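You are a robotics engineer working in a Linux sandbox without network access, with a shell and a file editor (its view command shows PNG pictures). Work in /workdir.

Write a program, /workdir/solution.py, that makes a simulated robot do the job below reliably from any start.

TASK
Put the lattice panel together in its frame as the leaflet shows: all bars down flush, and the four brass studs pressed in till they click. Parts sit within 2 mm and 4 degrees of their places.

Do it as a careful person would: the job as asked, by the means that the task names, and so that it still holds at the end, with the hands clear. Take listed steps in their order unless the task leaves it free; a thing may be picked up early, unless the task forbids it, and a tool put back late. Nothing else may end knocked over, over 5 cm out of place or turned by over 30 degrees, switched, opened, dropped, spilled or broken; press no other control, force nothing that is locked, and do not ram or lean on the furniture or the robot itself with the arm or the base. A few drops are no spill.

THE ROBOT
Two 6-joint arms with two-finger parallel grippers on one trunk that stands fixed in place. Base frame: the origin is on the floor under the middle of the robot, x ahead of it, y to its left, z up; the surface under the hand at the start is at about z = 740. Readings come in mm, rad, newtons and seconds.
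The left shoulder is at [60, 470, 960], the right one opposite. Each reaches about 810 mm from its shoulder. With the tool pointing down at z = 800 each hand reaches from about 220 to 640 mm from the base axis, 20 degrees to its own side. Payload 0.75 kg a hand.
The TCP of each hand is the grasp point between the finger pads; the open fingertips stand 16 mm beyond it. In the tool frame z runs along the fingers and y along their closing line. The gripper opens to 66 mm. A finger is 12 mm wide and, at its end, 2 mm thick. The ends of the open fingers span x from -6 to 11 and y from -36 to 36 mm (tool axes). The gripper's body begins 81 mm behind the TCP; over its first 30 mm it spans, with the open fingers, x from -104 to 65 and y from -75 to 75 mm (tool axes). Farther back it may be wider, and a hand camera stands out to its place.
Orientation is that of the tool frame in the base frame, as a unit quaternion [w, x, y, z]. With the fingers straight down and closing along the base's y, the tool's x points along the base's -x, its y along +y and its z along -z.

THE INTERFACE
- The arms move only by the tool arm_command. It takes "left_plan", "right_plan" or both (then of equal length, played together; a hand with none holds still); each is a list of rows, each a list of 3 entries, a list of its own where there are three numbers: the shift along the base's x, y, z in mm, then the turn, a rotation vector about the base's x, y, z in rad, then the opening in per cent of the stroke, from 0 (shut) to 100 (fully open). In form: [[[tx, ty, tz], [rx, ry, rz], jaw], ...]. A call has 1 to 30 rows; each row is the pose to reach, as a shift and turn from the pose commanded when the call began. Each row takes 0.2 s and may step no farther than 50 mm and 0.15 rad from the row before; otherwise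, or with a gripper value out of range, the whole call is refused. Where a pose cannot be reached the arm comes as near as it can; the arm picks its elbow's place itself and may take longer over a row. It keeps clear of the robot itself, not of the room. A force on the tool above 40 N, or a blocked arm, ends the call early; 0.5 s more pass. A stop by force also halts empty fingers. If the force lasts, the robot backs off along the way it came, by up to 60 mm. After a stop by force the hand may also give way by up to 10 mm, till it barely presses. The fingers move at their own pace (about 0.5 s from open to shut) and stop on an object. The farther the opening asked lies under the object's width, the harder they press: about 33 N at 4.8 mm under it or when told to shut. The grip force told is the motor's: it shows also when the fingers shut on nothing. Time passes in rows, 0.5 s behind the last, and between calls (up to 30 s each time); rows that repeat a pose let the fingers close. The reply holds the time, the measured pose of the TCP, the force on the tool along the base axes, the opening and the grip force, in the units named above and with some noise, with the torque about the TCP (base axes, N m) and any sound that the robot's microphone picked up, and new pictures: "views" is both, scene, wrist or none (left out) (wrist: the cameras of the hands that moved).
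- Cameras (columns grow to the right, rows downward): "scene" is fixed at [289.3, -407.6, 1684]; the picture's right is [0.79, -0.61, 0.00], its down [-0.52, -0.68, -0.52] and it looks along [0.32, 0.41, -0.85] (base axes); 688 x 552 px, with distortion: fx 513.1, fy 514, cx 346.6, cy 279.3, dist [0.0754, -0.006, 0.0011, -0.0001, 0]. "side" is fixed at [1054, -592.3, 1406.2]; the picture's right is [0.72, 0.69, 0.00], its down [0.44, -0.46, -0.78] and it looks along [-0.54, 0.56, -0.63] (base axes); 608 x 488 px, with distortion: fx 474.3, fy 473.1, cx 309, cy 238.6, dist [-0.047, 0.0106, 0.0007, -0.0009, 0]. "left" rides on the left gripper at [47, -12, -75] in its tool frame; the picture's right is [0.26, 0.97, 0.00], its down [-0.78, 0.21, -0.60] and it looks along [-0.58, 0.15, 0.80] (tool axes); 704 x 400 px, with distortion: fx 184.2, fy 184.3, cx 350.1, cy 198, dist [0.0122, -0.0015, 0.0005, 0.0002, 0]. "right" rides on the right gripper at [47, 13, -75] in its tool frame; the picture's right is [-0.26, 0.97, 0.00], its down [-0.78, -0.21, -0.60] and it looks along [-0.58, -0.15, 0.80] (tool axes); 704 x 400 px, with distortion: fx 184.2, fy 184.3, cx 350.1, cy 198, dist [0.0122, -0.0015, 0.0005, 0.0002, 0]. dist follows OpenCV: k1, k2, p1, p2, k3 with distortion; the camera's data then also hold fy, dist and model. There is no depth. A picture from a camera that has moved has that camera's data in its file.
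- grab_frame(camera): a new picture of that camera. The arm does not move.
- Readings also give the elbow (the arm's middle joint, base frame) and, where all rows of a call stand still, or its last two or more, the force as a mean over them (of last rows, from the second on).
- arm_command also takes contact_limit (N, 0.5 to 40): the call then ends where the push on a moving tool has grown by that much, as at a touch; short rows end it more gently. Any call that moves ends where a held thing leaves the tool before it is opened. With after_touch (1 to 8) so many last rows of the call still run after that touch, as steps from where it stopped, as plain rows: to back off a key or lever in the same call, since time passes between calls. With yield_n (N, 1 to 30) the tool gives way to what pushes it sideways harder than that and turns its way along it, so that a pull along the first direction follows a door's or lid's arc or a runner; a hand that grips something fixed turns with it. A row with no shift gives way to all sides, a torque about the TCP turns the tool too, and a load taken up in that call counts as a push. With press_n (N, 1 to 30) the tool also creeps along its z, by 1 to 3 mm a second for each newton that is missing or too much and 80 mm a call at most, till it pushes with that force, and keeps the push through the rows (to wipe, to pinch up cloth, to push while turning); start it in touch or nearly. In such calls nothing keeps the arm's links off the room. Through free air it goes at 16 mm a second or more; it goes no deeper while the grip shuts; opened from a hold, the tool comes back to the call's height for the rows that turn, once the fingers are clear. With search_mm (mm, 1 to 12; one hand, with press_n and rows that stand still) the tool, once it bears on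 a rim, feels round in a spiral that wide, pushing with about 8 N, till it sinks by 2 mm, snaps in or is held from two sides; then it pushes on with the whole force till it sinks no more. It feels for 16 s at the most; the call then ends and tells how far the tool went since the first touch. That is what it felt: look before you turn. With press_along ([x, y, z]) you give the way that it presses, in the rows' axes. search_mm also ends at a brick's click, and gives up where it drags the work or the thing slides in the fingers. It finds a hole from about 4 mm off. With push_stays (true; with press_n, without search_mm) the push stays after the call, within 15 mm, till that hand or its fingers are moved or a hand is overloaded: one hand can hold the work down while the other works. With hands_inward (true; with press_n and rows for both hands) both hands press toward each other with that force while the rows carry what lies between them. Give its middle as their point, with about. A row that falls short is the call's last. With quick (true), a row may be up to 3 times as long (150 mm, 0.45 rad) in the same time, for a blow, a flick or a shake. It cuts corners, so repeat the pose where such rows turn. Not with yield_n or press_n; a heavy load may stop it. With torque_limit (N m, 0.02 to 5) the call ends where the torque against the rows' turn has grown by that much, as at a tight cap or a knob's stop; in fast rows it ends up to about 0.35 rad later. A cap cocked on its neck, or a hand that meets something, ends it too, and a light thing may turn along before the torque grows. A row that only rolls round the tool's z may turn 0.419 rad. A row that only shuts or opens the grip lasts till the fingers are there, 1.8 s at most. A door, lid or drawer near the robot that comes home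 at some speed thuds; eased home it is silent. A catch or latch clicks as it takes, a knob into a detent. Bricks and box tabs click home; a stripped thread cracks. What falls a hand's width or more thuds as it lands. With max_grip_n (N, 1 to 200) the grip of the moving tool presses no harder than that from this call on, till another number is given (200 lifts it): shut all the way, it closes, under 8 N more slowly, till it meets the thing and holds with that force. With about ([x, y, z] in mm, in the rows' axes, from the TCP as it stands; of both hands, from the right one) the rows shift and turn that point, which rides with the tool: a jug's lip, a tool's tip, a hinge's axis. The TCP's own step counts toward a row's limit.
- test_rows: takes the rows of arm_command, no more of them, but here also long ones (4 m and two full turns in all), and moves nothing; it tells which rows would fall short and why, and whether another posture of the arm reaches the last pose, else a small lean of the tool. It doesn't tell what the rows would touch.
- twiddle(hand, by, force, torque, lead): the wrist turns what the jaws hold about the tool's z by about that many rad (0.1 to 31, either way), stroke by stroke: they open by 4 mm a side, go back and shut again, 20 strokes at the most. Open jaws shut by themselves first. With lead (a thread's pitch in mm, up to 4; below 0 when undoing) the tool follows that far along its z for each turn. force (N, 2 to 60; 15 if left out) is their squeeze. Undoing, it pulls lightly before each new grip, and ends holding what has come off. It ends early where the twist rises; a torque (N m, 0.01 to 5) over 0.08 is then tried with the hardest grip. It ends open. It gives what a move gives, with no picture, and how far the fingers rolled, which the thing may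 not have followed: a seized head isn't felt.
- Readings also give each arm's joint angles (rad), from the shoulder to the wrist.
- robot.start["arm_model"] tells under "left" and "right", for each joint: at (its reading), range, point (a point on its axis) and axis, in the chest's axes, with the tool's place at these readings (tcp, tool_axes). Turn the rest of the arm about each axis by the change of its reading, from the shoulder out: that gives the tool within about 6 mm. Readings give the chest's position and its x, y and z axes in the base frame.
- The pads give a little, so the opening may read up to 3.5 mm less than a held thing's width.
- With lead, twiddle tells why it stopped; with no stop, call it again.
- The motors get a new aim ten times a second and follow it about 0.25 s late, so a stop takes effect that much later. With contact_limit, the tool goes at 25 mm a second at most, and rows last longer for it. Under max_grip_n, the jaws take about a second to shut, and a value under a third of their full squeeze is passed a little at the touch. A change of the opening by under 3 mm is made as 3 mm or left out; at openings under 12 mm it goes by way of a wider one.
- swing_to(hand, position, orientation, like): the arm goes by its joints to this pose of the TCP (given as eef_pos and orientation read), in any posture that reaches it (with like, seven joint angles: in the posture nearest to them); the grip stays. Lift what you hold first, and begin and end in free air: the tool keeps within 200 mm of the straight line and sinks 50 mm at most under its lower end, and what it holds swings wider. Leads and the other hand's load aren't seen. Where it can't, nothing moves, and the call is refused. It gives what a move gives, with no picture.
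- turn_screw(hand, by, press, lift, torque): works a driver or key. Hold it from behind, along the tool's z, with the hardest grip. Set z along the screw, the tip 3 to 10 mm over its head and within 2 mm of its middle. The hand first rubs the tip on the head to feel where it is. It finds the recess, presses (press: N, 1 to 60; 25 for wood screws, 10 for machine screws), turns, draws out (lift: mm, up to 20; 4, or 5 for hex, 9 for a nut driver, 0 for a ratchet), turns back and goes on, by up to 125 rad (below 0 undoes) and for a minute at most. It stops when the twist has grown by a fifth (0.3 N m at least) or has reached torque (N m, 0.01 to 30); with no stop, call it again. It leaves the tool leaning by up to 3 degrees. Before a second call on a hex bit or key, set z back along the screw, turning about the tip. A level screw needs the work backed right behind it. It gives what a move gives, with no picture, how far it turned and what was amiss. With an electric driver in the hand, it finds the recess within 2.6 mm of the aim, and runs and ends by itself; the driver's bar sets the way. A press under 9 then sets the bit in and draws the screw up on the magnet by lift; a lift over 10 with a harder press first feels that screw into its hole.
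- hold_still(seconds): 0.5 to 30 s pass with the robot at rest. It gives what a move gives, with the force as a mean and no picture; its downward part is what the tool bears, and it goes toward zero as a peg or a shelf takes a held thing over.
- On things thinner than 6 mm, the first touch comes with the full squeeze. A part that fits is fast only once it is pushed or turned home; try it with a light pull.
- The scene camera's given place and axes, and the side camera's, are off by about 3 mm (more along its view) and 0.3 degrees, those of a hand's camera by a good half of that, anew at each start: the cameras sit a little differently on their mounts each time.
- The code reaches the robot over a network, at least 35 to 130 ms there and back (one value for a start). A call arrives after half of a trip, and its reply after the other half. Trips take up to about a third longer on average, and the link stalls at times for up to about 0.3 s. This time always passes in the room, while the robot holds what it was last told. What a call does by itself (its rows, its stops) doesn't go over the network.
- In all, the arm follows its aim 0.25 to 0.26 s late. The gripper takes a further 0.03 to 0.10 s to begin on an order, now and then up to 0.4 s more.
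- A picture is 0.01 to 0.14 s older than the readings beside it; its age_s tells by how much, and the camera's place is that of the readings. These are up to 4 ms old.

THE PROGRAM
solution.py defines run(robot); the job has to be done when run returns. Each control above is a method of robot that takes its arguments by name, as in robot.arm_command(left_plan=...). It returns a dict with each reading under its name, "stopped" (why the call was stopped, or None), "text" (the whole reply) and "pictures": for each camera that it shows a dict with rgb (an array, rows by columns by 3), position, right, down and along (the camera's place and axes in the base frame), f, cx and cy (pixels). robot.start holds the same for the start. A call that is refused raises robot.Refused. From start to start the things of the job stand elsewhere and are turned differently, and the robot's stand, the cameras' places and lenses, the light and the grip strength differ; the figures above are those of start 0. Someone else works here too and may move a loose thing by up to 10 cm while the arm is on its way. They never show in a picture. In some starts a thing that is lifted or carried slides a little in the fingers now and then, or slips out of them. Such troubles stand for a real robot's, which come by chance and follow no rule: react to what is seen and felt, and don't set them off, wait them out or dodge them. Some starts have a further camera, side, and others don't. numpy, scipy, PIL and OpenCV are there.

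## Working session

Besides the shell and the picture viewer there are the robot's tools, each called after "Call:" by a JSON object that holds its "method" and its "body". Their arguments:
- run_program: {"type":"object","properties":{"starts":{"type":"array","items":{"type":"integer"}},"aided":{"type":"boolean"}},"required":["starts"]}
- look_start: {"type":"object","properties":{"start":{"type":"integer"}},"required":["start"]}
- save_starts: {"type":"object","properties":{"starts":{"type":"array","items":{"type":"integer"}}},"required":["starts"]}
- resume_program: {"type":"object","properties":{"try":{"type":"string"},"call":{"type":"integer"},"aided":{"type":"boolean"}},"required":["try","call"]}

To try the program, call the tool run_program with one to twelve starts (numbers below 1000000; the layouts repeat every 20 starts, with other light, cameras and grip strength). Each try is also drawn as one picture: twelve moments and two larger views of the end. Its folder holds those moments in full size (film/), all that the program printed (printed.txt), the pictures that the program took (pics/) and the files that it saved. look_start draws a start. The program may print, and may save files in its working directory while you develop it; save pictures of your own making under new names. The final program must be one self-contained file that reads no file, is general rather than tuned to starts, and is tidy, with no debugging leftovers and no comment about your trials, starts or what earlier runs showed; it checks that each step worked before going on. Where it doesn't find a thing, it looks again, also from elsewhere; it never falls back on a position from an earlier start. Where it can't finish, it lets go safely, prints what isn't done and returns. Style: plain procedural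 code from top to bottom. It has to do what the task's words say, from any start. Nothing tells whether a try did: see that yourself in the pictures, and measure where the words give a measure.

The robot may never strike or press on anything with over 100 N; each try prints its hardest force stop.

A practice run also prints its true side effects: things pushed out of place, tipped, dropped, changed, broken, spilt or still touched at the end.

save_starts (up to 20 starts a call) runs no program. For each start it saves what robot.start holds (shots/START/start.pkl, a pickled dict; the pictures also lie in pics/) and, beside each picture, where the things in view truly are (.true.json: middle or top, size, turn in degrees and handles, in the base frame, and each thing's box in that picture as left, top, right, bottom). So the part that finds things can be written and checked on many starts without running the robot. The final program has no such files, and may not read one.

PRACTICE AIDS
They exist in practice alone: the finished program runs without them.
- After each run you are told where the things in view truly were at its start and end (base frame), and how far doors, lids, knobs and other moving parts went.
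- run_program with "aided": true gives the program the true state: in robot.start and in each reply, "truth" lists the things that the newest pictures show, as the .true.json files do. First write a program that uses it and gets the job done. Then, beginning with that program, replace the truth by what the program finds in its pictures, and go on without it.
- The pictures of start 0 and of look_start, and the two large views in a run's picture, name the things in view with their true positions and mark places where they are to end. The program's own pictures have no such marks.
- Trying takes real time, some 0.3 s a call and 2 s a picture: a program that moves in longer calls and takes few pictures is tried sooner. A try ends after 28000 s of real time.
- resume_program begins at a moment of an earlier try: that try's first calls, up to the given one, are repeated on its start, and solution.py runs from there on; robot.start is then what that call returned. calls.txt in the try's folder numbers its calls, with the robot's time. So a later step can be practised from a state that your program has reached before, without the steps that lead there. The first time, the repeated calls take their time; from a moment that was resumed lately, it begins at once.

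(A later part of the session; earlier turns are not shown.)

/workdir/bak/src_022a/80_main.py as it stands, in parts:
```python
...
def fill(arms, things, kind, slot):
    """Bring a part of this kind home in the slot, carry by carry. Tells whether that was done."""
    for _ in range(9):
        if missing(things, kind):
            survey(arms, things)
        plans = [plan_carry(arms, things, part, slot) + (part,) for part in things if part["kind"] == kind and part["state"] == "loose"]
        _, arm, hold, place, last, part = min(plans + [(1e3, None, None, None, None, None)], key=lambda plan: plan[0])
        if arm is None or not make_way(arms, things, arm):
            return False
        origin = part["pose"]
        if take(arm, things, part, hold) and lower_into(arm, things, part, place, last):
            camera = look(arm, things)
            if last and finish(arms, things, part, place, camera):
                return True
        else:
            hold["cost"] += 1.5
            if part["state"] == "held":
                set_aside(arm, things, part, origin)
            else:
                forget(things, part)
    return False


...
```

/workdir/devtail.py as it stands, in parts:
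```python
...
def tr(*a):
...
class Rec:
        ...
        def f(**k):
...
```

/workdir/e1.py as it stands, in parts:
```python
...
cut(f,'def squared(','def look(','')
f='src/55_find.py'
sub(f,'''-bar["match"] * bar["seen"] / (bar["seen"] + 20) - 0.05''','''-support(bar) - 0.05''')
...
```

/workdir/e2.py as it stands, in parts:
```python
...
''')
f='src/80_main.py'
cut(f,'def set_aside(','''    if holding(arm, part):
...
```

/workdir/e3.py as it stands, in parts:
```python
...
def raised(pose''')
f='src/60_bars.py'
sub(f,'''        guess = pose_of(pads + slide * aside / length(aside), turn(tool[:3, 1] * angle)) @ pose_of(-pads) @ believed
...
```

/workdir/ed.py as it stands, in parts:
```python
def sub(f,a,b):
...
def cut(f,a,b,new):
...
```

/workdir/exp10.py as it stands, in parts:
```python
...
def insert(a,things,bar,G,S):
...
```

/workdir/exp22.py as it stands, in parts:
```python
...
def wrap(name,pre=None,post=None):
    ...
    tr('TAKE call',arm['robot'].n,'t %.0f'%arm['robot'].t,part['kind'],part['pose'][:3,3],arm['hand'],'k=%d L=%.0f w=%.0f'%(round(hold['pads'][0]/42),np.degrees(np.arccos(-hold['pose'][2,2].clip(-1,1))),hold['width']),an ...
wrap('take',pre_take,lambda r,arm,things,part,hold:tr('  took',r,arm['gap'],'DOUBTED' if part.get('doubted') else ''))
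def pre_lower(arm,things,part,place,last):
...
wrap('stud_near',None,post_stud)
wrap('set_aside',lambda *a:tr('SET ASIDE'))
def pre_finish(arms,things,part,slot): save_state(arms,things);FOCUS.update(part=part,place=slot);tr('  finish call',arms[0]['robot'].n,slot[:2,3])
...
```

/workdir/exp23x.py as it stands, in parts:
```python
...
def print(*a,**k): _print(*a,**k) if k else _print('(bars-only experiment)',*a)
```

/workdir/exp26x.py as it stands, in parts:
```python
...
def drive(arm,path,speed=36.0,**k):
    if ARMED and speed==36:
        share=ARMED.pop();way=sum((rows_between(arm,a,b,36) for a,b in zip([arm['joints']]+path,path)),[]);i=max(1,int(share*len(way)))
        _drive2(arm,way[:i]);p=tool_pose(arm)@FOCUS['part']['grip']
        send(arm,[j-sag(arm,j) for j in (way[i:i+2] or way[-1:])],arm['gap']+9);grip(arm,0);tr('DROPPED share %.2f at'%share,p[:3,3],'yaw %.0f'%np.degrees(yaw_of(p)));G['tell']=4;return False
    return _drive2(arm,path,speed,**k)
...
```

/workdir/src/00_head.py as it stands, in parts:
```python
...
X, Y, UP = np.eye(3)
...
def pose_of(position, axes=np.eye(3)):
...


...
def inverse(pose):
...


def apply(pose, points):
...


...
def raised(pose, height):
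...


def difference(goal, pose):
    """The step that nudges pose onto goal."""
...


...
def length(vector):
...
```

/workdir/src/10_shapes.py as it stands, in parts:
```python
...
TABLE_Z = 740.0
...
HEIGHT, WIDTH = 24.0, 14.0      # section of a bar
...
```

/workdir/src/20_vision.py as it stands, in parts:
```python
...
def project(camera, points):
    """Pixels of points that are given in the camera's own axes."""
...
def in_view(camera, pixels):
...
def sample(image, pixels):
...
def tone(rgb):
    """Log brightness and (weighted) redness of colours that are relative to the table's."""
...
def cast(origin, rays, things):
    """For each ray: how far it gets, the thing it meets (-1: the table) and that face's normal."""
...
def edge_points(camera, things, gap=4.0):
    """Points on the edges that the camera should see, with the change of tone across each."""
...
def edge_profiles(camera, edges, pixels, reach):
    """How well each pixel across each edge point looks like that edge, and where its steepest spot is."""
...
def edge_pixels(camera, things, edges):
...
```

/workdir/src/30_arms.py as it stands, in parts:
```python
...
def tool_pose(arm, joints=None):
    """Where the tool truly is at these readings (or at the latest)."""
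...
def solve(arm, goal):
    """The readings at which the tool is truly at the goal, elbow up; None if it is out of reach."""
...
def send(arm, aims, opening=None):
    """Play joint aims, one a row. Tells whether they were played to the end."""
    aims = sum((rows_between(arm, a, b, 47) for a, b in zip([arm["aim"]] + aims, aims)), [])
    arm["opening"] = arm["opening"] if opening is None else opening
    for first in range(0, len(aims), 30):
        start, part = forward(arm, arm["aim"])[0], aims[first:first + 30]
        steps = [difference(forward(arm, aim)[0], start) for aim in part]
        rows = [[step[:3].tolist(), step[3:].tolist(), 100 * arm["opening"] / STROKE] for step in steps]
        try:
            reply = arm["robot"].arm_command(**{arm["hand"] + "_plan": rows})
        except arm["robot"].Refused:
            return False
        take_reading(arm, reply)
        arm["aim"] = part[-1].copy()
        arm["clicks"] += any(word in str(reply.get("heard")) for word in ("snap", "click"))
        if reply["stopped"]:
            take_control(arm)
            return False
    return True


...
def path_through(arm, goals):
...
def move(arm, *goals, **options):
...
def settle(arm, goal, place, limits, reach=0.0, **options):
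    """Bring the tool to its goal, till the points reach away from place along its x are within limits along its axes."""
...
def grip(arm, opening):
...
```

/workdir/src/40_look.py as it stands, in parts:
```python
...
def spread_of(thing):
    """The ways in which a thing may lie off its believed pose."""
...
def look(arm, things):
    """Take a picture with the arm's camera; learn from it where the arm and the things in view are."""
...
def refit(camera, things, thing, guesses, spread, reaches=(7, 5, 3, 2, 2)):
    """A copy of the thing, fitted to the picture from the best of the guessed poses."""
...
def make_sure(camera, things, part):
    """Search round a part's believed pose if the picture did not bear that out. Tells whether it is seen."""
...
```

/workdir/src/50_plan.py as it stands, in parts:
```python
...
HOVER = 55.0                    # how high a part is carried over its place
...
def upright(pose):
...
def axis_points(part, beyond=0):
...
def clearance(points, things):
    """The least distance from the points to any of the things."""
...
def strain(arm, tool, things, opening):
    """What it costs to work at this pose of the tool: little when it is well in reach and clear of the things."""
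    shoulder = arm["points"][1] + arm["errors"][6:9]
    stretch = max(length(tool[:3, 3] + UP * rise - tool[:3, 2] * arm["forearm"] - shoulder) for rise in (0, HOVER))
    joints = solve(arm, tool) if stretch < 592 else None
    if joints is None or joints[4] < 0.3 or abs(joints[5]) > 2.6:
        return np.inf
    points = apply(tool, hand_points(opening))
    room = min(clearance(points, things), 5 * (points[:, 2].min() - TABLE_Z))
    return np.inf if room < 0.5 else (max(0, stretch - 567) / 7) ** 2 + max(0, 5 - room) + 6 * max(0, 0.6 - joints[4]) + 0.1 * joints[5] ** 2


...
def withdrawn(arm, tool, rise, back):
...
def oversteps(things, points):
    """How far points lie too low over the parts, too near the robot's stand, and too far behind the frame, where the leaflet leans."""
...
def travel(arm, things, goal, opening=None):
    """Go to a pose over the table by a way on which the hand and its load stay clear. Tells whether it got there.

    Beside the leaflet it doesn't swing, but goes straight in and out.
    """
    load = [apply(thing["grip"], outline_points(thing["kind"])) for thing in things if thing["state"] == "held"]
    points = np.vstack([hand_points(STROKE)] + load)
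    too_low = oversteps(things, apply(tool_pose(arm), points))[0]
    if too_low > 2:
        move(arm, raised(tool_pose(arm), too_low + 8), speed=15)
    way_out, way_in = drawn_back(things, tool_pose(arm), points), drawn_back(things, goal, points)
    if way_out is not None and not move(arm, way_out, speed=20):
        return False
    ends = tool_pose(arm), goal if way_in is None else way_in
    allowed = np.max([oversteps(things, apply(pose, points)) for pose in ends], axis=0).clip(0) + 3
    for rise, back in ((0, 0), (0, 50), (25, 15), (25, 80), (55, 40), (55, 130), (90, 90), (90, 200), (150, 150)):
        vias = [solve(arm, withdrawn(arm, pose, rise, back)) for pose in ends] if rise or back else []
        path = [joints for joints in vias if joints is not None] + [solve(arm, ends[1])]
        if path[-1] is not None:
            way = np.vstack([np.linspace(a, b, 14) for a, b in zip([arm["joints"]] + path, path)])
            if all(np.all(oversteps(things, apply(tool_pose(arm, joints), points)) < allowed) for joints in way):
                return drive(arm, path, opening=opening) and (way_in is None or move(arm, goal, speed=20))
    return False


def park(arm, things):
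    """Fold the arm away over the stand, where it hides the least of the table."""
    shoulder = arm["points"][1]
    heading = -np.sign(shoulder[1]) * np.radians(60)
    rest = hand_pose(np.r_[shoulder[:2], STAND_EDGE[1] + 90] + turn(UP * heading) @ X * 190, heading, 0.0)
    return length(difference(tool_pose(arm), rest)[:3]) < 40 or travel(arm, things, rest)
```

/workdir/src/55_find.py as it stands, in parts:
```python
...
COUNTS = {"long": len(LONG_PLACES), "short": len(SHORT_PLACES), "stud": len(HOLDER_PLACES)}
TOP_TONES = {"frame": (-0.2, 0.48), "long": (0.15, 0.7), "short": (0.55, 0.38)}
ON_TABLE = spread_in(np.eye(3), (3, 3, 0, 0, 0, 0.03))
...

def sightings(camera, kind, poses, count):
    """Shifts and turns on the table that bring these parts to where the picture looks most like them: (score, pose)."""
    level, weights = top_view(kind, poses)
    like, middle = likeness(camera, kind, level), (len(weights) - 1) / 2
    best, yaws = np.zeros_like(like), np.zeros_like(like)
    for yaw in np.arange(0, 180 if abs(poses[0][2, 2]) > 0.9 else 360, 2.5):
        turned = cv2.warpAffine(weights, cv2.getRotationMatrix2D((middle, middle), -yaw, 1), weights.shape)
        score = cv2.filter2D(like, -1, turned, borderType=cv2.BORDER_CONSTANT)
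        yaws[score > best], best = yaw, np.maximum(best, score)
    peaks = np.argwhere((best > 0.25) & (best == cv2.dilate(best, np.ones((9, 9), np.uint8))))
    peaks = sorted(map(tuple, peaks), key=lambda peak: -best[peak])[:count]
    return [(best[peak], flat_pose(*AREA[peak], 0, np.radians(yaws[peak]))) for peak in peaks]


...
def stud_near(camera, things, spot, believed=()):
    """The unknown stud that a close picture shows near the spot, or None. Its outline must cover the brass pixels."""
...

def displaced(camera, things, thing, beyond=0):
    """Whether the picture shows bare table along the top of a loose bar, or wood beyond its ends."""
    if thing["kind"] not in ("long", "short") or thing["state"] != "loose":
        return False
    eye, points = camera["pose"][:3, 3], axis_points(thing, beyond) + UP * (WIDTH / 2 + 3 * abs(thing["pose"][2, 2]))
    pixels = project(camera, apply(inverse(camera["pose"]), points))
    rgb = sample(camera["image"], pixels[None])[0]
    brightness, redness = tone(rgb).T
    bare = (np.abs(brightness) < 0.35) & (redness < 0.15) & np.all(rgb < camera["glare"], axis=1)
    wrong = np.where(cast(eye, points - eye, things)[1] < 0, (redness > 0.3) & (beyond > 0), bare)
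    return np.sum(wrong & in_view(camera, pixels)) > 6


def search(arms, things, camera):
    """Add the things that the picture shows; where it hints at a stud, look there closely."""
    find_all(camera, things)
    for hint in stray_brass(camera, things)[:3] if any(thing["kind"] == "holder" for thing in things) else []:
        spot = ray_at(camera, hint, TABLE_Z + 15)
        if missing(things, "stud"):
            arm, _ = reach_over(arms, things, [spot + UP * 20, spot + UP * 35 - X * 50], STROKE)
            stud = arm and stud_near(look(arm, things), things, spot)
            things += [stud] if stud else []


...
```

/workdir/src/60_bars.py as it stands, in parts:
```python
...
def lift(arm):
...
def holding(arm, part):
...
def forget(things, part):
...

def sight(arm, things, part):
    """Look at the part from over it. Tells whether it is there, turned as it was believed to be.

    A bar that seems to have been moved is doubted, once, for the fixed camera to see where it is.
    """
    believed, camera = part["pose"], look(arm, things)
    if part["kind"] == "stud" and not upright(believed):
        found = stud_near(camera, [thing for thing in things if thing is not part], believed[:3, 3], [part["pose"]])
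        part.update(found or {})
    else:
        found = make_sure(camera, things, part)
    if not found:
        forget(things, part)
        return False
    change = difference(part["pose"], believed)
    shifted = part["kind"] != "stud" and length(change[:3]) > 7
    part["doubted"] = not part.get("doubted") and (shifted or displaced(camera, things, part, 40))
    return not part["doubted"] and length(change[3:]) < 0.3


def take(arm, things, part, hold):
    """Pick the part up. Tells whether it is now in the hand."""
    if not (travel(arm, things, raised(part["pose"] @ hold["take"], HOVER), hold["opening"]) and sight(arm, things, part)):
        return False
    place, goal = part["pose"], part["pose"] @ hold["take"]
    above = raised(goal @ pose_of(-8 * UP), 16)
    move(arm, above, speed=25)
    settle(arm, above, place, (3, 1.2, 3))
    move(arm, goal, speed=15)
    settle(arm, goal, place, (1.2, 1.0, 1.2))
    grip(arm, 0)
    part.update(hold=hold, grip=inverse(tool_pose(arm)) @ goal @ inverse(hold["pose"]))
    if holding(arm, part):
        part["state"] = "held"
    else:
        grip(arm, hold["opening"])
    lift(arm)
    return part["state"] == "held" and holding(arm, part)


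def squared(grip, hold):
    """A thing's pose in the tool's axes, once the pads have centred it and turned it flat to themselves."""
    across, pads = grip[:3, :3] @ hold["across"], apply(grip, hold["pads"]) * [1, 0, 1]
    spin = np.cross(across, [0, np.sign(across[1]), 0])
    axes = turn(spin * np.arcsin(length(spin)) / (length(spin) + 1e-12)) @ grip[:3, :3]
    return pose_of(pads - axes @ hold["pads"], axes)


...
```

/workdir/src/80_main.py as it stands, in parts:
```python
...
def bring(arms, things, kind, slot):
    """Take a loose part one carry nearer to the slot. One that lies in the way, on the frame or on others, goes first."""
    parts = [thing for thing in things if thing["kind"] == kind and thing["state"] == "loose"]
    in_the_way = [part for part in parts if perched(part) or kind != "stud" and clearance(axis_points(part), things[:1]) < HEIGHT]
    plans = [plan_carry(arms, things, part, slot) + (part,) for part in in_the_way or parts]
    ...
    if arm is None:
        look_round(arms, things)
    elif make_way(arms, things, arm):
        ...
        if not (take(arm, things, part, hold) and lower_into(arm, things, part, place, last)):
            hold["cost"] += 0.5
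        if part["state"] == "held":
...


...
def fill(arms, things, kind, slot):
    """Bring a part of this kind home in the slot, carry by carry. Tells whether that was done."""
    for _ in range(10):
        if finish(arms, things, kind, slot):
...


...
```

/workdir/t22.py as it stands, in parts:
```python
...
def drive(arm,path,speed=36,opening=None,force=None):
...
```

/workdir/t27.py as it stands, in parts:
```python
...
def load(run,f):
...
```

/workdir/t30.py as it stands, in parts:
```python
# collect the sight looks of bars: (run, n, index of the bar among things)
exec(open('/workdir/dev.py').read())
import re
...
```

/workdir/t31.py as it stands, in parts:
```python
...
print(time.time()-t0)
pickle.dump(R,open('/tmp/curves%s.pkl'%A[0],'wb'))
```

```bash
cd /workdir; cat > t32.py <<'EOF'
exec(open('/workdir/dev.py').read())
R={}
for i in '01': R.update(pickle.load(open('/tmp/curves%s.pkl'%i,'rb')))
SH=np.arange(-100,101,2.)
def edge(r,b=0.4): return r['E'][:,0]-b*r['E'][:,1]
def area(r,cap=1.0,w=(1,1)):
    d=(((r['exp'].astype(np.float32)-r['obs'])*w)**2).sum(2);return -np.minimum(d,cap**2).sum(1)/12
def test(name,f,pen):
    res={}
    for o,r in R.items():
        if o[5]!='ok': continue
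        s=f(r)
        for off in (0,-42,42,-24,24,-12,12,-6,6):
            win=np.abs(SH-off)<=50;sc=np.where(win,s-pen*(np.abs(SH-off)>2)*(1+np.abs(SH-off)/50),-1e9);b=SH[sc.argmax()]
            res.setdefault((o[3],abs(off)),[]).append(abs(b)<=2)
    print(name,pen,' '.join('%s%d:%.3f'%(k[0][0],k[1],np.mean(v)) for k,v in sorted(res.items())))
for pen in (0,2,4):
    for b in (.2,.4): test('edge %.1f'%b,lambda r:edge(r,b),pen)
for pen in (0,.5,1,2):
    for cap in (.5,.8,1.2): test('area %.1f'%cap,lambda r:area(r,cap),pen)
for pen in (0,2,4):
    for a in (1,2,4): test('both %d'%a,lambda r:edge(r,.3)+a*area(r,.8),pen)
EOF
python3 t32.py
```

```text
edge 0.2 0 l0:0.977 l6:0.977 l12:0.989 l24:0.989 l42:0.989 s0:0.833 s6:0.833 s12:0.839 s24:0.839 s42:0.861
edge 0.4 0 l0:0.977 l6:0.977 l12:0.989 l24:0.989 l42:0.989 s0:0.833 s6:0.833 s12:0.836 s24:0.836 s42:0.847
edge 0.2 2 l0:0.977 l6:0.977 l12:0.989 l24:0.989 l42:0.980 s0:0.961 s6:0.842 s12:0.822 s24:0.819 s42:0.786
edge 0.4 2 l0:0.977 l6:0.977 l12:0.989 l24:0.986 l42:0.980 s0:0.961 s6:0.861 s12:0.822 s24:0.817 s42:0.756
edge 0.2 4 l0:0.977 l6:0.977 l12:0.989 l24:0.989 l42:0.909 s0:1.000 s6:0.822 s12:0.806 s24:0.783 s42:0.742
edge 0.4 4 l0:0.977 l6:0.977 l12:0.989 l24:0.986 l42:0.926 s0:1.000 s6:0.825 s12:0.806 s24:0.747 s42:0.603
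area 0.5 0 l0:0.914 l6:0.914 l12:0.923 l24:0.957 l42:0.954 s0:0.822 s6:0.822 s12:0.825 s24:0.822 s42:0.833
area 0.8 0 l0:0.920 l6:0.920 l12:0.931 l24:0.960 l42:0.960 s0:0.772 s6:0.772 s12:0.772 s24:0.772 s42:0.800
area 1.2 0 l0:0.920 l6:0.920 l12:0.946 l24:0.960 l42:0.960 s0:0.772 s6:0.772 s12:0.772 s24:0.775 s42:0.797
area 0.5 0.5 l0:0.920 l6:0.914 l12:0.923 l24:0.954 l42:0.951 s0:0.983 s6:0.742 s12:0.783 s24:0.794 s42:0.792
area 0.8 0.5 l0:0.920 l6:0.920 l12:0.931 l24:0.960 l42:0.954 s0:0.894 s6:0.747 s12:0.758 s24:0.767 s42:0.778
area 1.2 0.5 l0:0.920 l6:0.920 l12:0.946 l24:0.960 l42:0.954 s0:0.867 s6:0.744 s12:0.753 s24:0.767 s42:0.778
area 0.5 1 l0:0.920 l6:0.917 l12:0.931 l24:0.954 l42:0.934 s0:1.000 s6:0.617 s12:0.758 s24:0.781 s42:0.778
area 0.8 1 l0:0.920 l6:0.920 l12:0.934 l24:0.960 l42:0.951 s0:0.928 s6:0.708 s12:0.758 s24:0.761 s42:0.767
area 1.2 1 l0:0.920 l6:0.920 l12:0.946 l24:0.960 l42:0.954 s0:0.894 s6:0.703 s12:0.753 s24:0.756 s42:0.761
area 0.5 2 l0:0.931 l6:0.823 l12:0.940 l24:0.954 l42:0.880 s0:1.000 s6:0.036 s12:0.669 s24:0.758 s42:0.758
area 0.8 2 l0:0.920 l6:0.920 l12:0.934 l24:0.960 l42:0.943 s0:0.994 s6:0.547 s12:0.753 s24:0.764 s42:0.761
area 1.2 2 l0:0.920 l6:0.920 l12:0.951 l24:0.960 l42:0.949 s0:0.911 s6:0.561 s12:0.747 s24:0.756 s42:0.750
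both 1 0 l0:0.931 l6:0.931 l12:0.966 l24:0.966 l42:0.966 s0:0.850 s6:0.850 s12:0.853 s24:0.858 s42:0.881
both 2 0 l0:0.920 l6:0.920 l12:0.960 l24:0.960 l42:0.960 s0:0.839 s6:0.839 s12:0.839 s24:0.853 s42:0.878
both 4 0 l0:0.920 l6:0.920 l12:0.960 l24:0.960 l42:0.960 s0:0.839 s6:0.836 s12:0.836 s24:0.850 s42:0.872
both 1 2 l0:0.931 l6:0.931 l12:0.966 l24:0.963 l42:0.960 s0:0.939 s6:0.864 s12:0.836 s24:0.839 s42:0.806
both 2 2 l0:0.920 l6:0.920 l12:0.960 l24:0.960 l42:0.960 s0:0.917 s6:0.864 s12:0.833 s24:0.842 s42:0.825
both 4 2 l0:0.920 l6:0.920 l12:0.960 l24:0.960 l42:0.960 s0:0.906 s6:0.858 s12:0.825 s24:0.836 s42:0.831
both 1 4 l0:0.949 l6:0.931 l12:0.966 l24:0.963 l42:0.960 s0:0.989 s6:0.836 s12:0.825 s24:0.803 s42:0.786
both 2 4 l0:0.920 l6:0.920 l12:0.960 l24:0.960 l42:0.960 s0:0.961 s6:0.847 s12:0.828 s24:0.811 s42:0.797
both 4 4 l0:0.920 l6:0.920 l12:0.960 l24:0.960 l42:0.960 s0:0.933 s6:0.856 s12:0.831 s24:0.814 s42:0.811
```

```bash
cd /workdir; cat > t33.py <<'EOF'
exec(open('t32.py').read().split('for pen in')[0])
from collections import Counter
C=Counter()
for o,r in sorted(R.items()):
    s=edge(r,.3);w=np.abs(SH)<=50;b=SH[w][s[w].argmax()];i=np.flatnonzero(SH==b)[0];z=np.flatnonzero(SH==0)[0]
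    C[(o[3],o[4].split()[0],o[4].split()[2],o[5]=='ok' and abs(b)<=2)]+=o[5]=='ok'
    if abs(b)>2 and (o[5]!='ok' or s[i]-s[z]>1.5): print(o,'best',b,'gain %.1f'%(s[i]-s[z]),r['E'][z],r['E'][i])
for k,v in sorted(C.items()): print(k,v)
EOF
python3 t33.py
```

```text
('026_start104', 285, 8, 'short', 'k=0 L=15 w=14', 'ok') best -28.0 gain 4.4 [ 2.95 11.  ] [ 8.28 14.  ]
('026_start105', 171, 8, 'short', 'k=2 L=25 w=14', 'doubt') best 42.0 gain 0.5 [ 9.24 35.  ] [ 2.19 10.  ]
('026_start105', 282, 8, 'short', 'k=0 L=15 w=14', 'ok') best 26.0 gain 3.5 [ 4.99 14.  ] [ 8.5 14. ]
('026_start105', 333, 6, 'short', 'k=0 L=15 w=14', 'ok') best 28.0 gain 1.7 [ 6.2 15. ] [ 8.17 16.  ]
('026_start106', 273, 6, 'short', 'k=0 L=15 w=14', 'ok') best -14.0 gain 2.7 [ 7.28 16.  ] [ 8.75 12.  ]
('026_start106', 334, 9, 'short', 'k=0 L=20 w=14', 'doubt') best 28.0 gain 0.5 [ 4.51 11.  ] [ 4.66 10.  ]
('026_start106', 338, 9, 'short', 'k=0 L=15 w=14', 'ok') best 44.0 gain 1.9 [ 5.45 15.  ] [ 6.74 13.  ]
('026_start107', 103, 13, 'long', 'k=0 L=15 w=14', 'doubt') best 46.0 gain 12.5 [  1.19 143.  ] [  2.94 107.  ]
('026_start108', 287, 10, 'short', 'k=0 L=15 w=14', 'ok') best -28.0 gain 2.6 [ 4.27 12.  ] [ 7.82 15.  ]
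('026_start108', 333, 7, 'short', 'k=0 L=15 w=14', 'ok') best -14.0 gain 3.1 [ 6.01 15.  ] [ 9.74 17.  ]
('026_start109', 319, 7, 'short', 'k=0 L=15 w=14', 'ok') best -14.0 gain 2.0 [ 7.52 14.  ] [10.44 17.  ]
('026_start111', 302, 9, 'short', 'k=0 L=15 w=14', 'ok') best -14.0 gain 3.4 [ 3.27 10.  ] [6.34 9.  ]
('026_start111', 346, 6, 'short', 'k=0 L=15 w=14', 'ok') best -14.0 gain 1.7 [ 6.32 13.  ] [ 9.23 17.  ]
('026_start112', 270, 10, 'short', 'k=0 L=15 w=14', 'ok') best -16.0 gain 5.7 [ 3.04 13.  ] [ 8.47 12.  ]
('026_start113', 268, 7, 'short', 'k=0 L=15 w=14', 'ok') best -16.0 gain 5.6 [ 2.58 12.  ] [ 8.5 13. ]
('026_start114', 261, 7, 'short', 'k=0 L=15 w=14', 'ok') best -32.0 gain 1.9 [ 6.47 14.  ] [ 8.03 13.  ]
('026_start115', 65, 15, 'long', 'k=2 L=40 w=14', 'forget') best -18.0 gain 6.8 [  1.59 139.  ] [  2.72 120.  ]
('027_start117', 371, 8, 'short', 'k=0 L=15 w=14', 'ok') best -36.0 gain 1.8 [ 4.94 10.  ] [ 7.3 12. ]
('027_start121', 267, 7, 'short', 'k=0 L=15 w=14', 'ok') best -14.0 gain 1.5 [ 5.91 14.  ] [ 7.42 14.  ]
('027_start122', 38, 15, 'long', 'k=-2 L=25 w=14', 'forget') best 50.0 gain 12.2 [  0.41 161.  ] [  5.42 137.  ]
('027_start122', 297, 8, 'short', 'k=0 L=15 w=14', 'ok') best -16.0 gain 2.7 [ 7.65 17.  ] [ 9.11 13.  ]
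('027_start123', 121, 13, 'long', 'k=0 L=15 w=14', 'doubt') best -48.0 gain 17.7 [  0.26 156.  ] [  3.27 107.  ]
('027_start124', 280, 10, 'short', 'k=0 L=15 w=14', 'ok') best -26.0 gain 3.9 [ 7.04 17.  ] [10.94 17.  ]
('027_start125', 282, 8, 'short', 'k=0 L=15 w=14', 'ok') best -24.0 gain 2.5 [ 6.74 15.  ] [ 9.56 16.  ]
('027_start126', 100, 13, 'long', 'k=2 L=40 w=14', 'forget') best 34.0 gain 13.3 [  1.13 157.  ] [  1.82 115.  ]
('027_start126', 286, 7, 'short', 'k=0 L=15 w=14', 'ok') best -14.0 gain 4.2 [ 5.75 12.  ] [ 9.98 12.  ]
('027_start126', 329, 8, 'short', 'k=0 L=20 w=14', 'doubt') best 44.0 gain 2.4 [ 3. 13.] [4.18 9.  ]
('027_start127', 338, 7, 'short', 'k=-2 L=10 w=14', 'forget') best -50.0 gain 6.3 [ 0.02 26.  ] [0. 5.]
('028_start104', 22, 14, 'long', 'k=-2 L=25 w=14', 'forget') best 16.0 gain 57.9 [  2.66 159.  ] [ 56.7 146. ]
('028_start119', 113, 15, 'long', 'k=2 L=30 w=28', 'doubt') best 42.0 gain 35.6 [222.24 265.  ] [269.49 304.  ]
('028_start119', 118, 15, 'long', 'k=2 L=30 w=28', 'ok') best 42.0 gain 35.0 [224.27 266.  ] [270.63 304.  ]
('028_start119', 171, 15, 'long', 'k=1 L=35 w=28', 'doubt') best 42.0 gain 46.5 [262.26 340.  ] [320.13 378.  ]
('028_start119', 176, 15, 'long', 'k=2 L=25 w=28', 'ok') best 42.0 gain 38.6 [243.03 296.  ] [296.34 345.  ]
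('028_start119', 225, 15, 'long', 'k=1 L=40 w=28', 'doubt') best 42.0 gain 45.7 [265.21 322.  ] [325.27 370.  ]
('028_start119', 229, 15, 'long', 'k=1 L=35 w=28', 'ok') best 42.0 gain 47.8 [271.72 345.  ] [330.04 380.  ]
('028_start119', 278, 15, 'long', 'k=2 L=35 w=28', 'doubt') best 42.0 gain 48.0 [223.64 275.  ] [288.39 331.  ]
('028_start119', 282, 15, 'long', 'k=1 L=40 w=28', 'ok') best 42.0 gain 43.2 [268.34 327.  ] [326.25 376.  ]
('028_start120', 318, 7, 'short', 'k=0 L=15 w=14', 'other') best -32.0 gain 0.1 [ 6.94 11.  ] [ 7.9 14. ]
('028_start120', 337, 15, 'short', 'k=2 L=15 w=14', 'doubt') best 10.0 gain 10.7 [ 5.84 29.  ] [15.99 27.  ]
('028_start120', 342, 15, 'short', 'k=2 L=10 w=14', 'other') best 10.0 gain 2.8 [ 5.53 27.  ] [ 8.31 27.  ]
('028_start120', 360, 15, 'short', 'k=2 L=20 w=14', 'doubt') best 10.0 gain 18.4 [ 0.89 29.  ] [19.01 28.  ]
('028_start120', 365, 15, 'short', 'k=2 L=15 w=14', 'other') best 12.0 gain 22.2 [ 0.24 28.  ] [22.17 27.  ]
('028_start120', 424, 15, 'short', 'k=-2 L=10 w=14', 'other') best -16.0 gain 14.2 [ 1.65 25.  ] [15.55 24.  ]
('028_start120', 477, 15, 'short', 'k=-2 L=10 w=14', 'doubt') best -14.0 gain 11.5 [ 1.66 25.  ] [12.82 24.  ]
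('028_start120', 511, 15, 'short', 'k=-2 L=15 w=14', 'other') best -14.0 gain 10.6 [ 0.54 26.  ] [10.87 25.  ]
('028_start120', 563, 15, 'short', 'k=-2 L=15 w=14', 'doubt') best -18.0 gain 10.4 [ 1.12 26.  ] [11.24 25.  ]
('028_start120', 599, 15, 'short', 'k=-2 L=10 w=14', 'other') best -16.0 gain 13.7 [ 1.45 25.  ] [14.86 24.  ]
('028_start122', 242, 15, 'short', 'k=-2 L=25 w=14', 'ok') best -16.0 gain 3.1 [ 6.18 14.  ] [ 9. 13.]
('028_start122', 367, 7, 'short', 'k=0 L=15 w=14', 'other') best -16.0 gain 1.2 [ 5.97 11.  ] [ 7.51 12.  ]
('long', 'k=-1', 'w=14', np.True_) 1
('long', 'k=-1', 'w=28', False) 0
('long', 'k=-1', 'w=28', np.True_) 7
('long', 'k=-2', 'w=14', False) 0
('long', 'k=-2', 'w=14', np.True_) 35
('long', 'k=-2', 'w=28', False) 0
('long', 'k=-2', 'w=28', np.True_) 19
('long', 'k=0', 'w=14', False) 0
('long', 'k=0', 'w=14', np.True_) 49
('long', 'k=0', 'w=28', False) 0
('long', 'k=0', 'w=28', np.True_) 2
('long', 'k=1', 'w=28', False) 2
('long', 'k=1', 'w=28', np.True_) 8
('long', 'k=2', 'w=14', False) 0
('long', 'k=2', 'w=14', np.True_) 27
('long', 'k=2', 'w=28', False) 2
('long', 'k=2', 'w=28', np.True_) 23
('short', 'k=-1', 'w=14', np.True_) 1
('short', 'k=-2', 'w=14', np.False_) 2
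('short', 'k=-2', 'w=14', np.True_) 65
('short', 'k=0', 'w=14', np.False_) 28
('short', 'k=0', 'w=14', np.True_) 12
('short', 'k=0', 'w=28', np.True_) 1
('short', 'k=1', 'w=14', np.True_) 1
('short', 'k=2', 'w=14', False) 0
('short', 'k=2', 'w=14', np.True_) 70
```

```bash
cd /workdir; cat > t34.py <<'EOF'
exec(open('t32.py').read().split('for pen in')[0])
z=np.flatnonzero(SH==0)[0];rows=[]
for o,r in sorted(R.items()):
    s=edge(r,.3);i=s.argmax();b=SH[i];g=s[i]-s[z];j=i if g>8 else z
    sh=r['E'][j,0]/max(r['E'][j,1],1)
    if g>5 and abs(b)>2 or sh<.35 and r['E'][j,1]>17: print(o,'best',b,'gain %.1f'%g,r['E'][z],r['E'][i],'share %.2f'%sh)
    if o[5]=='ok': rows.append((o[3]=='long',r['E'][z,1],sh))
rows=np.array(rows)
for k in (0,1):
    m=(rows[:,0]==k)&(rows[:,1]>17);print(k,np.percentile(rows[m,2],[0,1,5,25,50]),np.percentile(rows[rows[:,0]==k,1],[0,5,25,50,75]))
EOF
python3 t34.py
```

```text
('026_start105', 171, 8, 'short', 'k=2 L=25 w=14', 'doubt') best 84.0 gain 3.3 [ 9.24 35.  ] [ 5.36 11.  ] share 0.26
('026_start107', 103, 13, 'long', 'k=0 L=15 w=14', 'doubt') best 90.0 gain 17.4 [  1.19 143.  ] [ 1.2 85. ] share 0.01
('026_start112', 270, 10, 'short', 'k=0 L=15 w=14', 'ok') best -16.0 gain 5.7 [ 3.04 13.  ] [ 8.47 12.  ] share 0.23
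('026_start113', 268, 7, 'short', 'k=0 L=15 w=14', 'ok') best -16.0 gain 5.6 [ 2.58 12.  ] [ 8.5 13. ] share 0.21
('026_start115', 65, 15, 'long', 'k=2 L=40 w=14', 'forget') best 78.0 gain 10.3 [  1.59 139.  ] [  0.17 100.  ] share 0.00
('027_start122', 38, 15, 'long', 'k=-2 L=25 w=14', 'forget') best 92.0 gain 20.1 [  0.41 161.  ] [  6.42 114.  ] share 0.06
('027_start123', 121, 13, 'long', 'k=0 L=15 w=14', 'doubt') best -90.0 gain 24.3 [  0.26 156.  ] [ 3.26 85.  ] share 0.04
('027_start126', 100, 13, 'long', 'k=2 L=40 w=14', 'forget') best 76.0 gain 17.0 [  1.13 157.  ] [  1.59 102.  ] share 0.02
('027_start126', 329, 8, 'short', 'k=0 L=20 w=14', 'doubt') best -56.0 gain 6.2 [ 3. 13.] [ 9.47 14.  ] share 0.23
('027_start127', 338, 7, 'short', 'k=-2 L=10 w=14', 'forget') best -50.0 gain 6.3 [ 0.02 26.  ] [0. 5.] share 0.00
('028_start104', 22, 14, 'long', 'k=-2 L=25 w=14', 'forget') best 58.0 gain 79.4 [  2.66 159.  ] [ 72.43 127.  ] share 0.57
('028_start119', 113, 15, 'long', 'k=2 L=30 w=28', 'doubt') best 42.0 gain 35.6 [222.24 265.  ] [269.49 304.  ] share 0.89
('028_start119', 118, 15, 'long', 'k=2 L=30 w=28', 'ok') best 42.0 gain 35.0 [224.27 266.  ] [270.63 304.  ] share 0.89
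('028_start119', 171, 15, 'long', 'k=1 L=35 w=28', 'doubt') best 42.0 gain 46.5 [262.26 340.  ] [320.13 378.  ] share 0.85
('028_start119', 176, 15, 'long', 'k=2 L=25 w=28', 'ok') best 42.0 gain 38.6 [243.03 296.  ] [296.34 345.  ] share 0.86
('028_start119', 225, 15, 'long', 'k=1 L=40 w=28', 'doubt') best 42.0 gain 45.7 [265.21 322.  ] [325.27 370.  ] share 0.88
('028_start119', 229, 15, 'long', 'k=1 L=35 w=28', 'ok') best 42.0 gain 47.8 [271.72 345.  ] [330.04 380.  ] share 0.87
('028_start119', 278, 15, 'long', 'k=2 L=35 w=28', 'doubt') best 42.0 gain 48.0 [223.64 275.  ] [288.39 331.  ] share 0.87
('028_start119', 282, 15, 'long', 'k=1 L=40 w=28', 'ok') best 42.0 gain 43.2 [268.34 327.  ] [326.25 376.  ] share 0.87
('028_start120', 337, 15, 'short', 'k=2 L=15 w=14', 'doubt') best 10.0 gain 10.7 [ 5.84 29.  ] [15.99 27.  ] share 0.59
('028_start120', 342, 15, 'short', 'k=2 L=10 w=14', 'other') best 10.0 gain 2.8 [ 5.53 27.  ] [ 8.31 27.  ] share 0.20
('028_start120', 360, 15, 'short', 'k=2 L=20 w=14', 'doubt') best 10.0 gain 18.4 [ 0.89 29.  ] [19.01 28.  ] share 0.68
('028_start120', 365, 15, 'short', 'k=2 L=15 w=14', 'other') best 12.0 gain 22.2 [ 0.24 28.  ] [22.17 27.  ] share 0.82
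('028_start120', 424, 15, 'short', 'k=-2 L=10 w=14', 'other') best -16.0 gain 14.2 [ 1.65 25.  ] [15.55 24.  ] share 0.65
('028_start120', 477, 15, 'short', 'k=-2 L=10 w=14', 'doubt') best -14.0 gain 11.5 [ 1.66 25.  ] [12.82 24.  ] share 0.53
('028_start120', 511, 15, 'short', 'k=-2 L=15 w=14', 'other') best -14.0 gain 10.6 [ 0.54 26.  ] [10.87 25.  ] share 0.43
('028_start120', 563, 15, 'short', 'k=-2 L=15 w=14', 'doubt') best -18.0 gain 10.4 [ 1.12 26.  ] [11.24 25.  ] share 0.45
('028_start120', 599, 15, 'short', 'k=-2 L=10 w=14', 'other') best -16.0 gain 13.7 [ 1.45 25.  ] [14.86 24.  ] share 0.62
0 [0.36 0.38 0.43 0.51 0.7 ] [ 9.   12.95 23.5  27.   27.  ]
1 [0.68 0.69 0.74 0.78 0.81] [114.  132.7 151.5 157.  292. ]
```

```bash
cd /workdir; grep -h "settle" runs/02[67]_*/trace.txt | awk '{print $3}' | sort | uniq -c; grep -B3 -A3 "settle . False" runs/02[67]_*/trace.txt | cut -c1-190 | head -80
```

```text
      5 False
   1559 True
runs/026_start105/trace.txt-  took True 19.5 
runs/026_start105/trace.txt-  TO [ 460.  -110.7] roll 0 head 45 lean 15 roll 0 False strain 0.0
runs/026_start105/trace.txt-  look 473 r m0.88/397 shift 0.8 2 held m1.00/19 grip p [-0.2  0.  -0.6] r [-0. -3. -0.] | m1.00/19 x -4.6 y [-0.5 -0.5] z [35.9 35.9] F [-3.5 -3.2 -1.4]
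runs/026_start105/trace.txt:  settle 5 False [-1.8 -0.4 -1.1 -1.8 -0.4 -1.1]
runs/026_start105/trace.txt-  moved True x 0.4 y [-0.3 -0.3] z [5.7 5.7]
runs/026_start105/trace.txt-  moved True x 0.6 y [-0.1 -0.1] z [2.2 2.2]
runs/026_start105/trace.txt-  lowered True call 484
--
runs/026_start111/trace.txt-TAKE call 425 t 746 stud [ 455.8 -116.9  766. ] left k=0 L=40 w=21 head -60 lean 40 roll 0 strain 2.7
runs/026_start111/trace.txt-  look 427 l m0.81/1258 shift 0.7 1 | m0.89/36 x 0.1 y [0.9 0.9] z [0. 0.] F [ 0.4 -2.7 -0.4]
runs/026_start111/trace.txt-  settle 0 True [-1.  -0.9 -0.9 -1.  -0.9 -0.9]
runs/026_start111/trace.txt:  settle 5 False [-0.3 -2.6  6.  -0.3 -2.6  6. ]
runs/026_start111/trace.txt-  took False 30.0 
runs/026_start111/trace.txt-  survey 438 - 440 missing [0, 0, 0] gone  new 
runs/026_start111/trace.txt-TAKE call 440 t 777 stud [ 455.4 -116.   766. ] left k=0 L=45 w=21 head -75 lean 45 roll 0 strain 1.8
--
runs/026_start114/trace.txt-  took True 19.4 
runs/026_start114/trace.txt-  TO [ 682.3 -111.3] roll 0 head 15 lean 45 roll 0 True strain 1.4
runs/026_start114/trace.txt-  look 574 r m0.70/747 shift 0.4 2 held m0.56/25 grip p [ 1.1 -0.  -0.5] r [ 0.  7. -0.] | m0.56/25 x 1.4 y [-0.5 -0.5] z [35.1 35.1] F [-6.1 -3.  -1.8]
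runs/026_start114/trace.txt:  settle 5 False [-0.8  1.7  2.2 -0.8  1.7  2.2]
runs/026_start114/trace.txt-  moved True x 0.5 y [-0.8 -0.8] z [7.1 7.1]
runs/026_start114/trace.txt-  moved True x 0.1 y [-0.2 -0.2] z [5.2 5.2]
runs/026_start114/trace.txt-  lowered True call 585
--
runs/027_start116/trace.txt-  TO [574.5 -35.6] roll 0 head -0 lean 25 roll 0 True strain 1.9
runs/027_start116/trace.txt-  look 320 r m0.80/1840 shift 1.3 5 held | m0.00/0 x 0.4 y [-2.5 -3.6] z [39.3 39.3] F [-5.  -7.3  0.3]
runs/027_start116/trace.txt-  grip turn 0.019 (all 0.023) slide [-0.8  0.2  0.1] x 2.9 y [-1.3 -3. ] z [40.3 36.4]
runs/027_start116/trace.txt:  settle 5 False [-2.2 -2.4 -3.6 -2.2 -1.7 -1.7]
runs/027_start116/trace.txt-  moved True x 3.2 y [ 0.1 -0.3] z [ 5.7 40.7]
runs/027_start116/trace.txt-  moved True x -0.5 y [ 0.6 -1.9] z [ 5.2 39. ]
runs/027_start116/trace.txt-  moved True x -0.1 y [ 0.3 -2.9] z [4.1 2.8]
--
runs/027_start118/trace.txt-TAKE call 213 t 416 short [390.7 293.9 752. ] left k=2 L=10 w=14 head -92 lean 10 roll 0 strain 0.3
runs/027_start118/trace.txt-  look 215 l m0.79/851 shift 0.6 2 | m0.76/221 x 1.0 y [-0.7 -0.9] z [0. 0.] F [ 2.   0.4 -0.8]
runs/027_start118/trace.txt-  settle 2 True [ 0.3  0.6 -1.7  0.3  0.6 -1.7]
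runs/027_start118/trace.txt:  settle 5 False [-0.3 -2.1  3.3 -0.3 -2.1  3.3]
runs/027_start118/trace.txt-  took True 13.3 
runs/027_start118/trace.txt-  TO [580.6 109.5] roll 0 head -0 lean 10 roll 0 True strain 0.1
runs/027_start118/trace.txt-  look 230 l m0.79/1706 shift 0.8 2 held | m0.00/0 x 0.9 y [ 0.1 -0.5] z [36.3 37.1] F [-2.5  1.5 -1.3]
```

```bash
cd /workdir; cat > /tmp/e.py <<'EOF'
import sys;sys.path.insert(0,'/workdir')
from ed import *
sub('src/30_arms.py','''        if reply["stopped"]:
''','''        if reply["stopped"] or any("out of reach" in key for key in reply):
''')
sub('src/50_plan.py','''    room = min(clearance(points, things), 5 * (points[:, 2].min() - TABLE_Z))
''','''    _, at_stand, at_leaflet = oversteps(things, points)
    room = min(clearance(points, things), 5 * (points[:, 2].min() - TABLE_Z), -at_stand - 20, 25 - at_leaflet)
''')
cut('src/50_plan.py','    for rise, back in ((0, 0), (0, 50)','def park','''    for rise, back in sorted(product((0, 25, 55, 90, 150), (0, 40, -40, 80, 130, 200)), key=lambda detour: detour[0] + 0.4 * abs(detour[1])):
        goals = [withdrawn(arm, pose, rise, back) for pose in ends] * bool(rise or back) + [ends[1]]
        goals = [pose for pose in goals if pose is ends[1] or solve(arm, pose) is not None]
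        for path in (path_through(arm, goals), [solve(arm, pose) for pose in goals]):
            if path and path[-1] is not None:
                way = np.vstack([np.linspace(a, b, 3 + int(12 * np.abs(b - a).max())) for a, b in zip([arm["joints"]] + path, path)])
                if all(np.all(oversteps(things, apply(tool_pose(arm, joints), points)) < allowed) for joints in way):
                    return drive(arm, path, opening=opening) and (way_in is None or move(arm, goal, speed=20))
    return False


''')
cut('src/55_find.py','def displaced','def search','''def displaced(camera, things, thing):
    """Whether the picture shows bare table along the top of a loose bar."""
    if thing["kind"] not in SPINE or thing["state"] != "loose":
        return False
    eye, up = camera["pose"][:3, 3], thing["pose"][:3, 2]
    points = axis_points(thing) + up * [1, 1, 0] * SPINE[thing["kind"]] + UP * (WIDTH / 2 + 3 * abs(up[2]))
    pixels = project(camera, apply(inverse(camera["pose"]), points))
    rgb = sample(camera["image"], pixels[None])[0]
    brightness, redness = tone(rgb).T
    bare = (np.abs(brightness) < 0.35) & (redness < 0.15) & np.all(rgb < camera["glare"], axis=1)
    return np.sum(bare & (cast(eye, points - eye, things)[1] >= 0) & in_view(camera, pixels)) > 6


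''')
sub('src/55_find.py','''TOP_TONES =''','''SPINE = {"long": -HEIGHT / 4, "short": HEIGHT / 4}      # the middle of the side of a bar that has no notches
TOP_TONES =''')
open('/workdir/src/40_look.py','a').write('''

def cross_edges(camera, things, bar, pose):
    """Of the points on the ends and notches of a bar at this pose: how many the picture bears out, and how many are in view."""
    trial = [dict(bar, pose=pose)] + [dict(thing, backdrop=True) for thing in things if thing is not bar]
    edges = edge_points(camera, trial, 2.0)
    if len(edges["owner"]) == 0:
        return 0, 0
    pixels = edge_pixels(camera, trial, edges)[0]
    motion = edge_pixels(camera, trial, dict(edges, local=edges["local"] + X))[0] - pixels
    crossing = np.abs((motion * edges["across"]).sum(1))
    score, exact = edge_profiles(camera, edges, pixels, 3)
    score = (score * (np.abs(exact) < 1 + crossing[:, None])).max(1)[crossing > 0.3 * np.linalg.norm(motion, axis=1)]
    return score.sum(), len(score)


def align(camera, things, bar):
    """Shift a bar along itself if its ends and notches then suit the picture clearly better. Tells whether they suit it."""
    def merit(pose):
        return np.dot(cross_edges(camera, things, bar, pose), (1, -0.3))

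    best = max((bar["pose"] @ pose_of(X * shift) for shift in range(-100, 101, 2)), key=merit)
    if merit(best) > max(merit(bar["pose"]) + 8, 2):
        bar["pose"] = refit(camera, things, bar, [best], spread_of(bar))["pose"]
    return merit(bar["pose"]) > 0 or cross_edges(camera, things, bar, bar["pose"])[1] < 18
''')
cut('src/60_bars.py','def sight','def squared','''def sight(arm, things, part):
    """Look at the part from over it. Tells whether it is found; if not, it is forgotten."""
    believed, camera = part["pose"], look(arm, things)
    if part["kind"] != "stud":
        found = make_sure(camera, things, part) and align(camera, things, part)
    elif upright(believed):
        found = make_sure(camera, things, part)
    else:
        found = stud_near(camera, [thing for thing in things if thing is not part], believed[:3, 3], [part["pose"]])
        part.update(found or {})
    if not found:
        forget(things, part)
    return bool(found)


def hover(arm, things, part, hold):
    """Bring the hand over the part, and again if that is not where it was believed to be. Tells whether the hand is ready."""
    others = [thing for thing in things if thing is not part]
    for _ in range(3):
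        believed = part["pose"]
        if not (travel(arm, things, raised(believed @ hold["take"], HOVER), hold["opening"]) and sight(arm, things, part)):
            return False
        change = difference(part["pose"], believed)
        if length(change[:3]) < 7 and length(change[3:]) < 0.3:
            return True
        if strain(arm, part["pose"] @ hold["take"], others, hold["opening"]) > 6:
            return False
    return False


def take(arm, things, part, hold):
    """Pick the part up. Tells whether it is now in the hand."""
    if not hover(arm, things, part, hold):
        return False
    place, goal = part["pose"], part["pose"] @ hold["take"]
    above = raised(goal @ pose_of(-8 * UP), 16)
    move(arm, above, speed=25)
    if settle(arm, above, place, (3, 1.2, 3)) and move(arm, goal, speed=15) and settle(arm, goal, place, (1.2, 1.0, 1.2)):
        grip(arm, 0)
        part.update(hold=hold, grip=inverse(tool_pose(arm)) @ goal @ inverse(hold["pose"]))
        if holding(arm, part):
            part["state"] = "held"
        else:
            grip(arm, hold["opening"])
    lift(arm)
    return part["state"] == "held" and holding(arm, part)


''')
sub('src/80_main.py','hold["cost"] += 0.5','hold["cost"] += 1.5')
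sub('src/80_main.py','for _ in range(10):','for _ in range(14):')
sub('exp22.py',",'DOUBTED' if part.get('doubted') else ''","")
sub('exp22.py',"wrap('set_aside'","""_align=align
def align(camera,things,bar):
    p=bar['pose'];r=_align(camera,things,bar);e=cross_edges(camera,things,bar,bar['pose']);d=(inverse(p)@bar['pose'])[0,3]
    tr('  ALIGN' if abs(d)>.1 or not r else '  align',r,'shift %.0f cross %.0f/%d'%(d,*e));return r
wrap('set_aside'""")
sub('tv.sh','took|','took|ALIGN|')
EOF
python3 /tmp/e.py; (python3 t22.py q 0 1 2 3 4 5 6 7 8 9 > /tmp/q1.txt 2>&1 & python3 t22.py q 10 11 12 13 14 15 16 17 18 19 > /tmp/q2.txt 2>&1; wait; cat /tmp/q1.txt /tmp/q2.txt)
```

```text
start 0 [carry r 42 n2] [carry r 76 n2] [carry r 112 n2] [carry r 98 n2] rows 855
start 1 [carry r 68 n2] [carry r 97 n2] [carry l 59 n2] rows 867
start 2 [carry r 64 n2] [carry r 107 n2] [carry r 90 n2] [carry l 56 n2] rows 850
start 3 [carry r 50 n2] [carry r 65 n2] [carry r 95 n2] [carry r 77 n2] [carry l 62 n2] rows 837
start 4 [carry r 8 n2] [carry r 55 n2] [carry r 85 n2] [carry r 72 n2] [carry l 37 n2] rows 848
start 5 [carry r 71 n2] [carry r 67 n2] [carry r 125 n2] [carry l 55 n2] rows 841
start 6 [carry r 44 n2] [carry r 63 n2] [carry r 67 n2] rows 867
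start 7 [carry r 30 n2] [carry r 46 n2] [carry r 75 n2] [carry r 89 n2] [carry l 53 n2] rows 900
start 8 [carry r 45 n2] [carry r 81 n2] [carry r 94 n2] [carry l 61 n2] rows 838
start 9 [carry r 36 n2] [carry r 60 n2] [carry r 113 n2] [carry r 99 n2] [carry l 58 n2] rows 881
start 10 [carry r 55 n2] [carry r 81 n2] [carry r 95 n2] NO PLAN rows 762
start 11 [carry r 21 n2] [carry r 69 n2] [carry r 77 n2] [carry l 40 n2] rows 852
start 12 [carry r 43 n2] [carry r 57 n2] [carry r 96 n2] [carry r 110 n2] [carry l 54 n2] rows 856
start 13 [carry r 45 n2] [carry r 79 n2] [carry r 103 n2] [carry l 49 n2] rows 850
start 14 [carry r 60 n2] [carry r 87 n2] [carry r 72 n2] [carry l 31 n2] rows 843
start 15 [carry r 84 n2] [carry r 82 n2] [carry r 138 n2] [carry r 120 n2] [carry l 46 n2] rows 894
start 16 [carry r 40 n2] [carry r 126 n2] [carry r 110 n2] [carry l 55 n2] rows 852
start 17 [carry r 22 n2] [carry r 82 n2] NO PLAN rows 761
start 18 [carry r 33 n2] [carry r 82 n2] [carry r 110 n2] [carry r 94 n2] [carry l 18 n2] rows 846
start 19 [carry r 34 n2] [carry r 71 n2] [carry r 84 n2] [carry r 98 n2] [carry l 59 n2] rows 865
```

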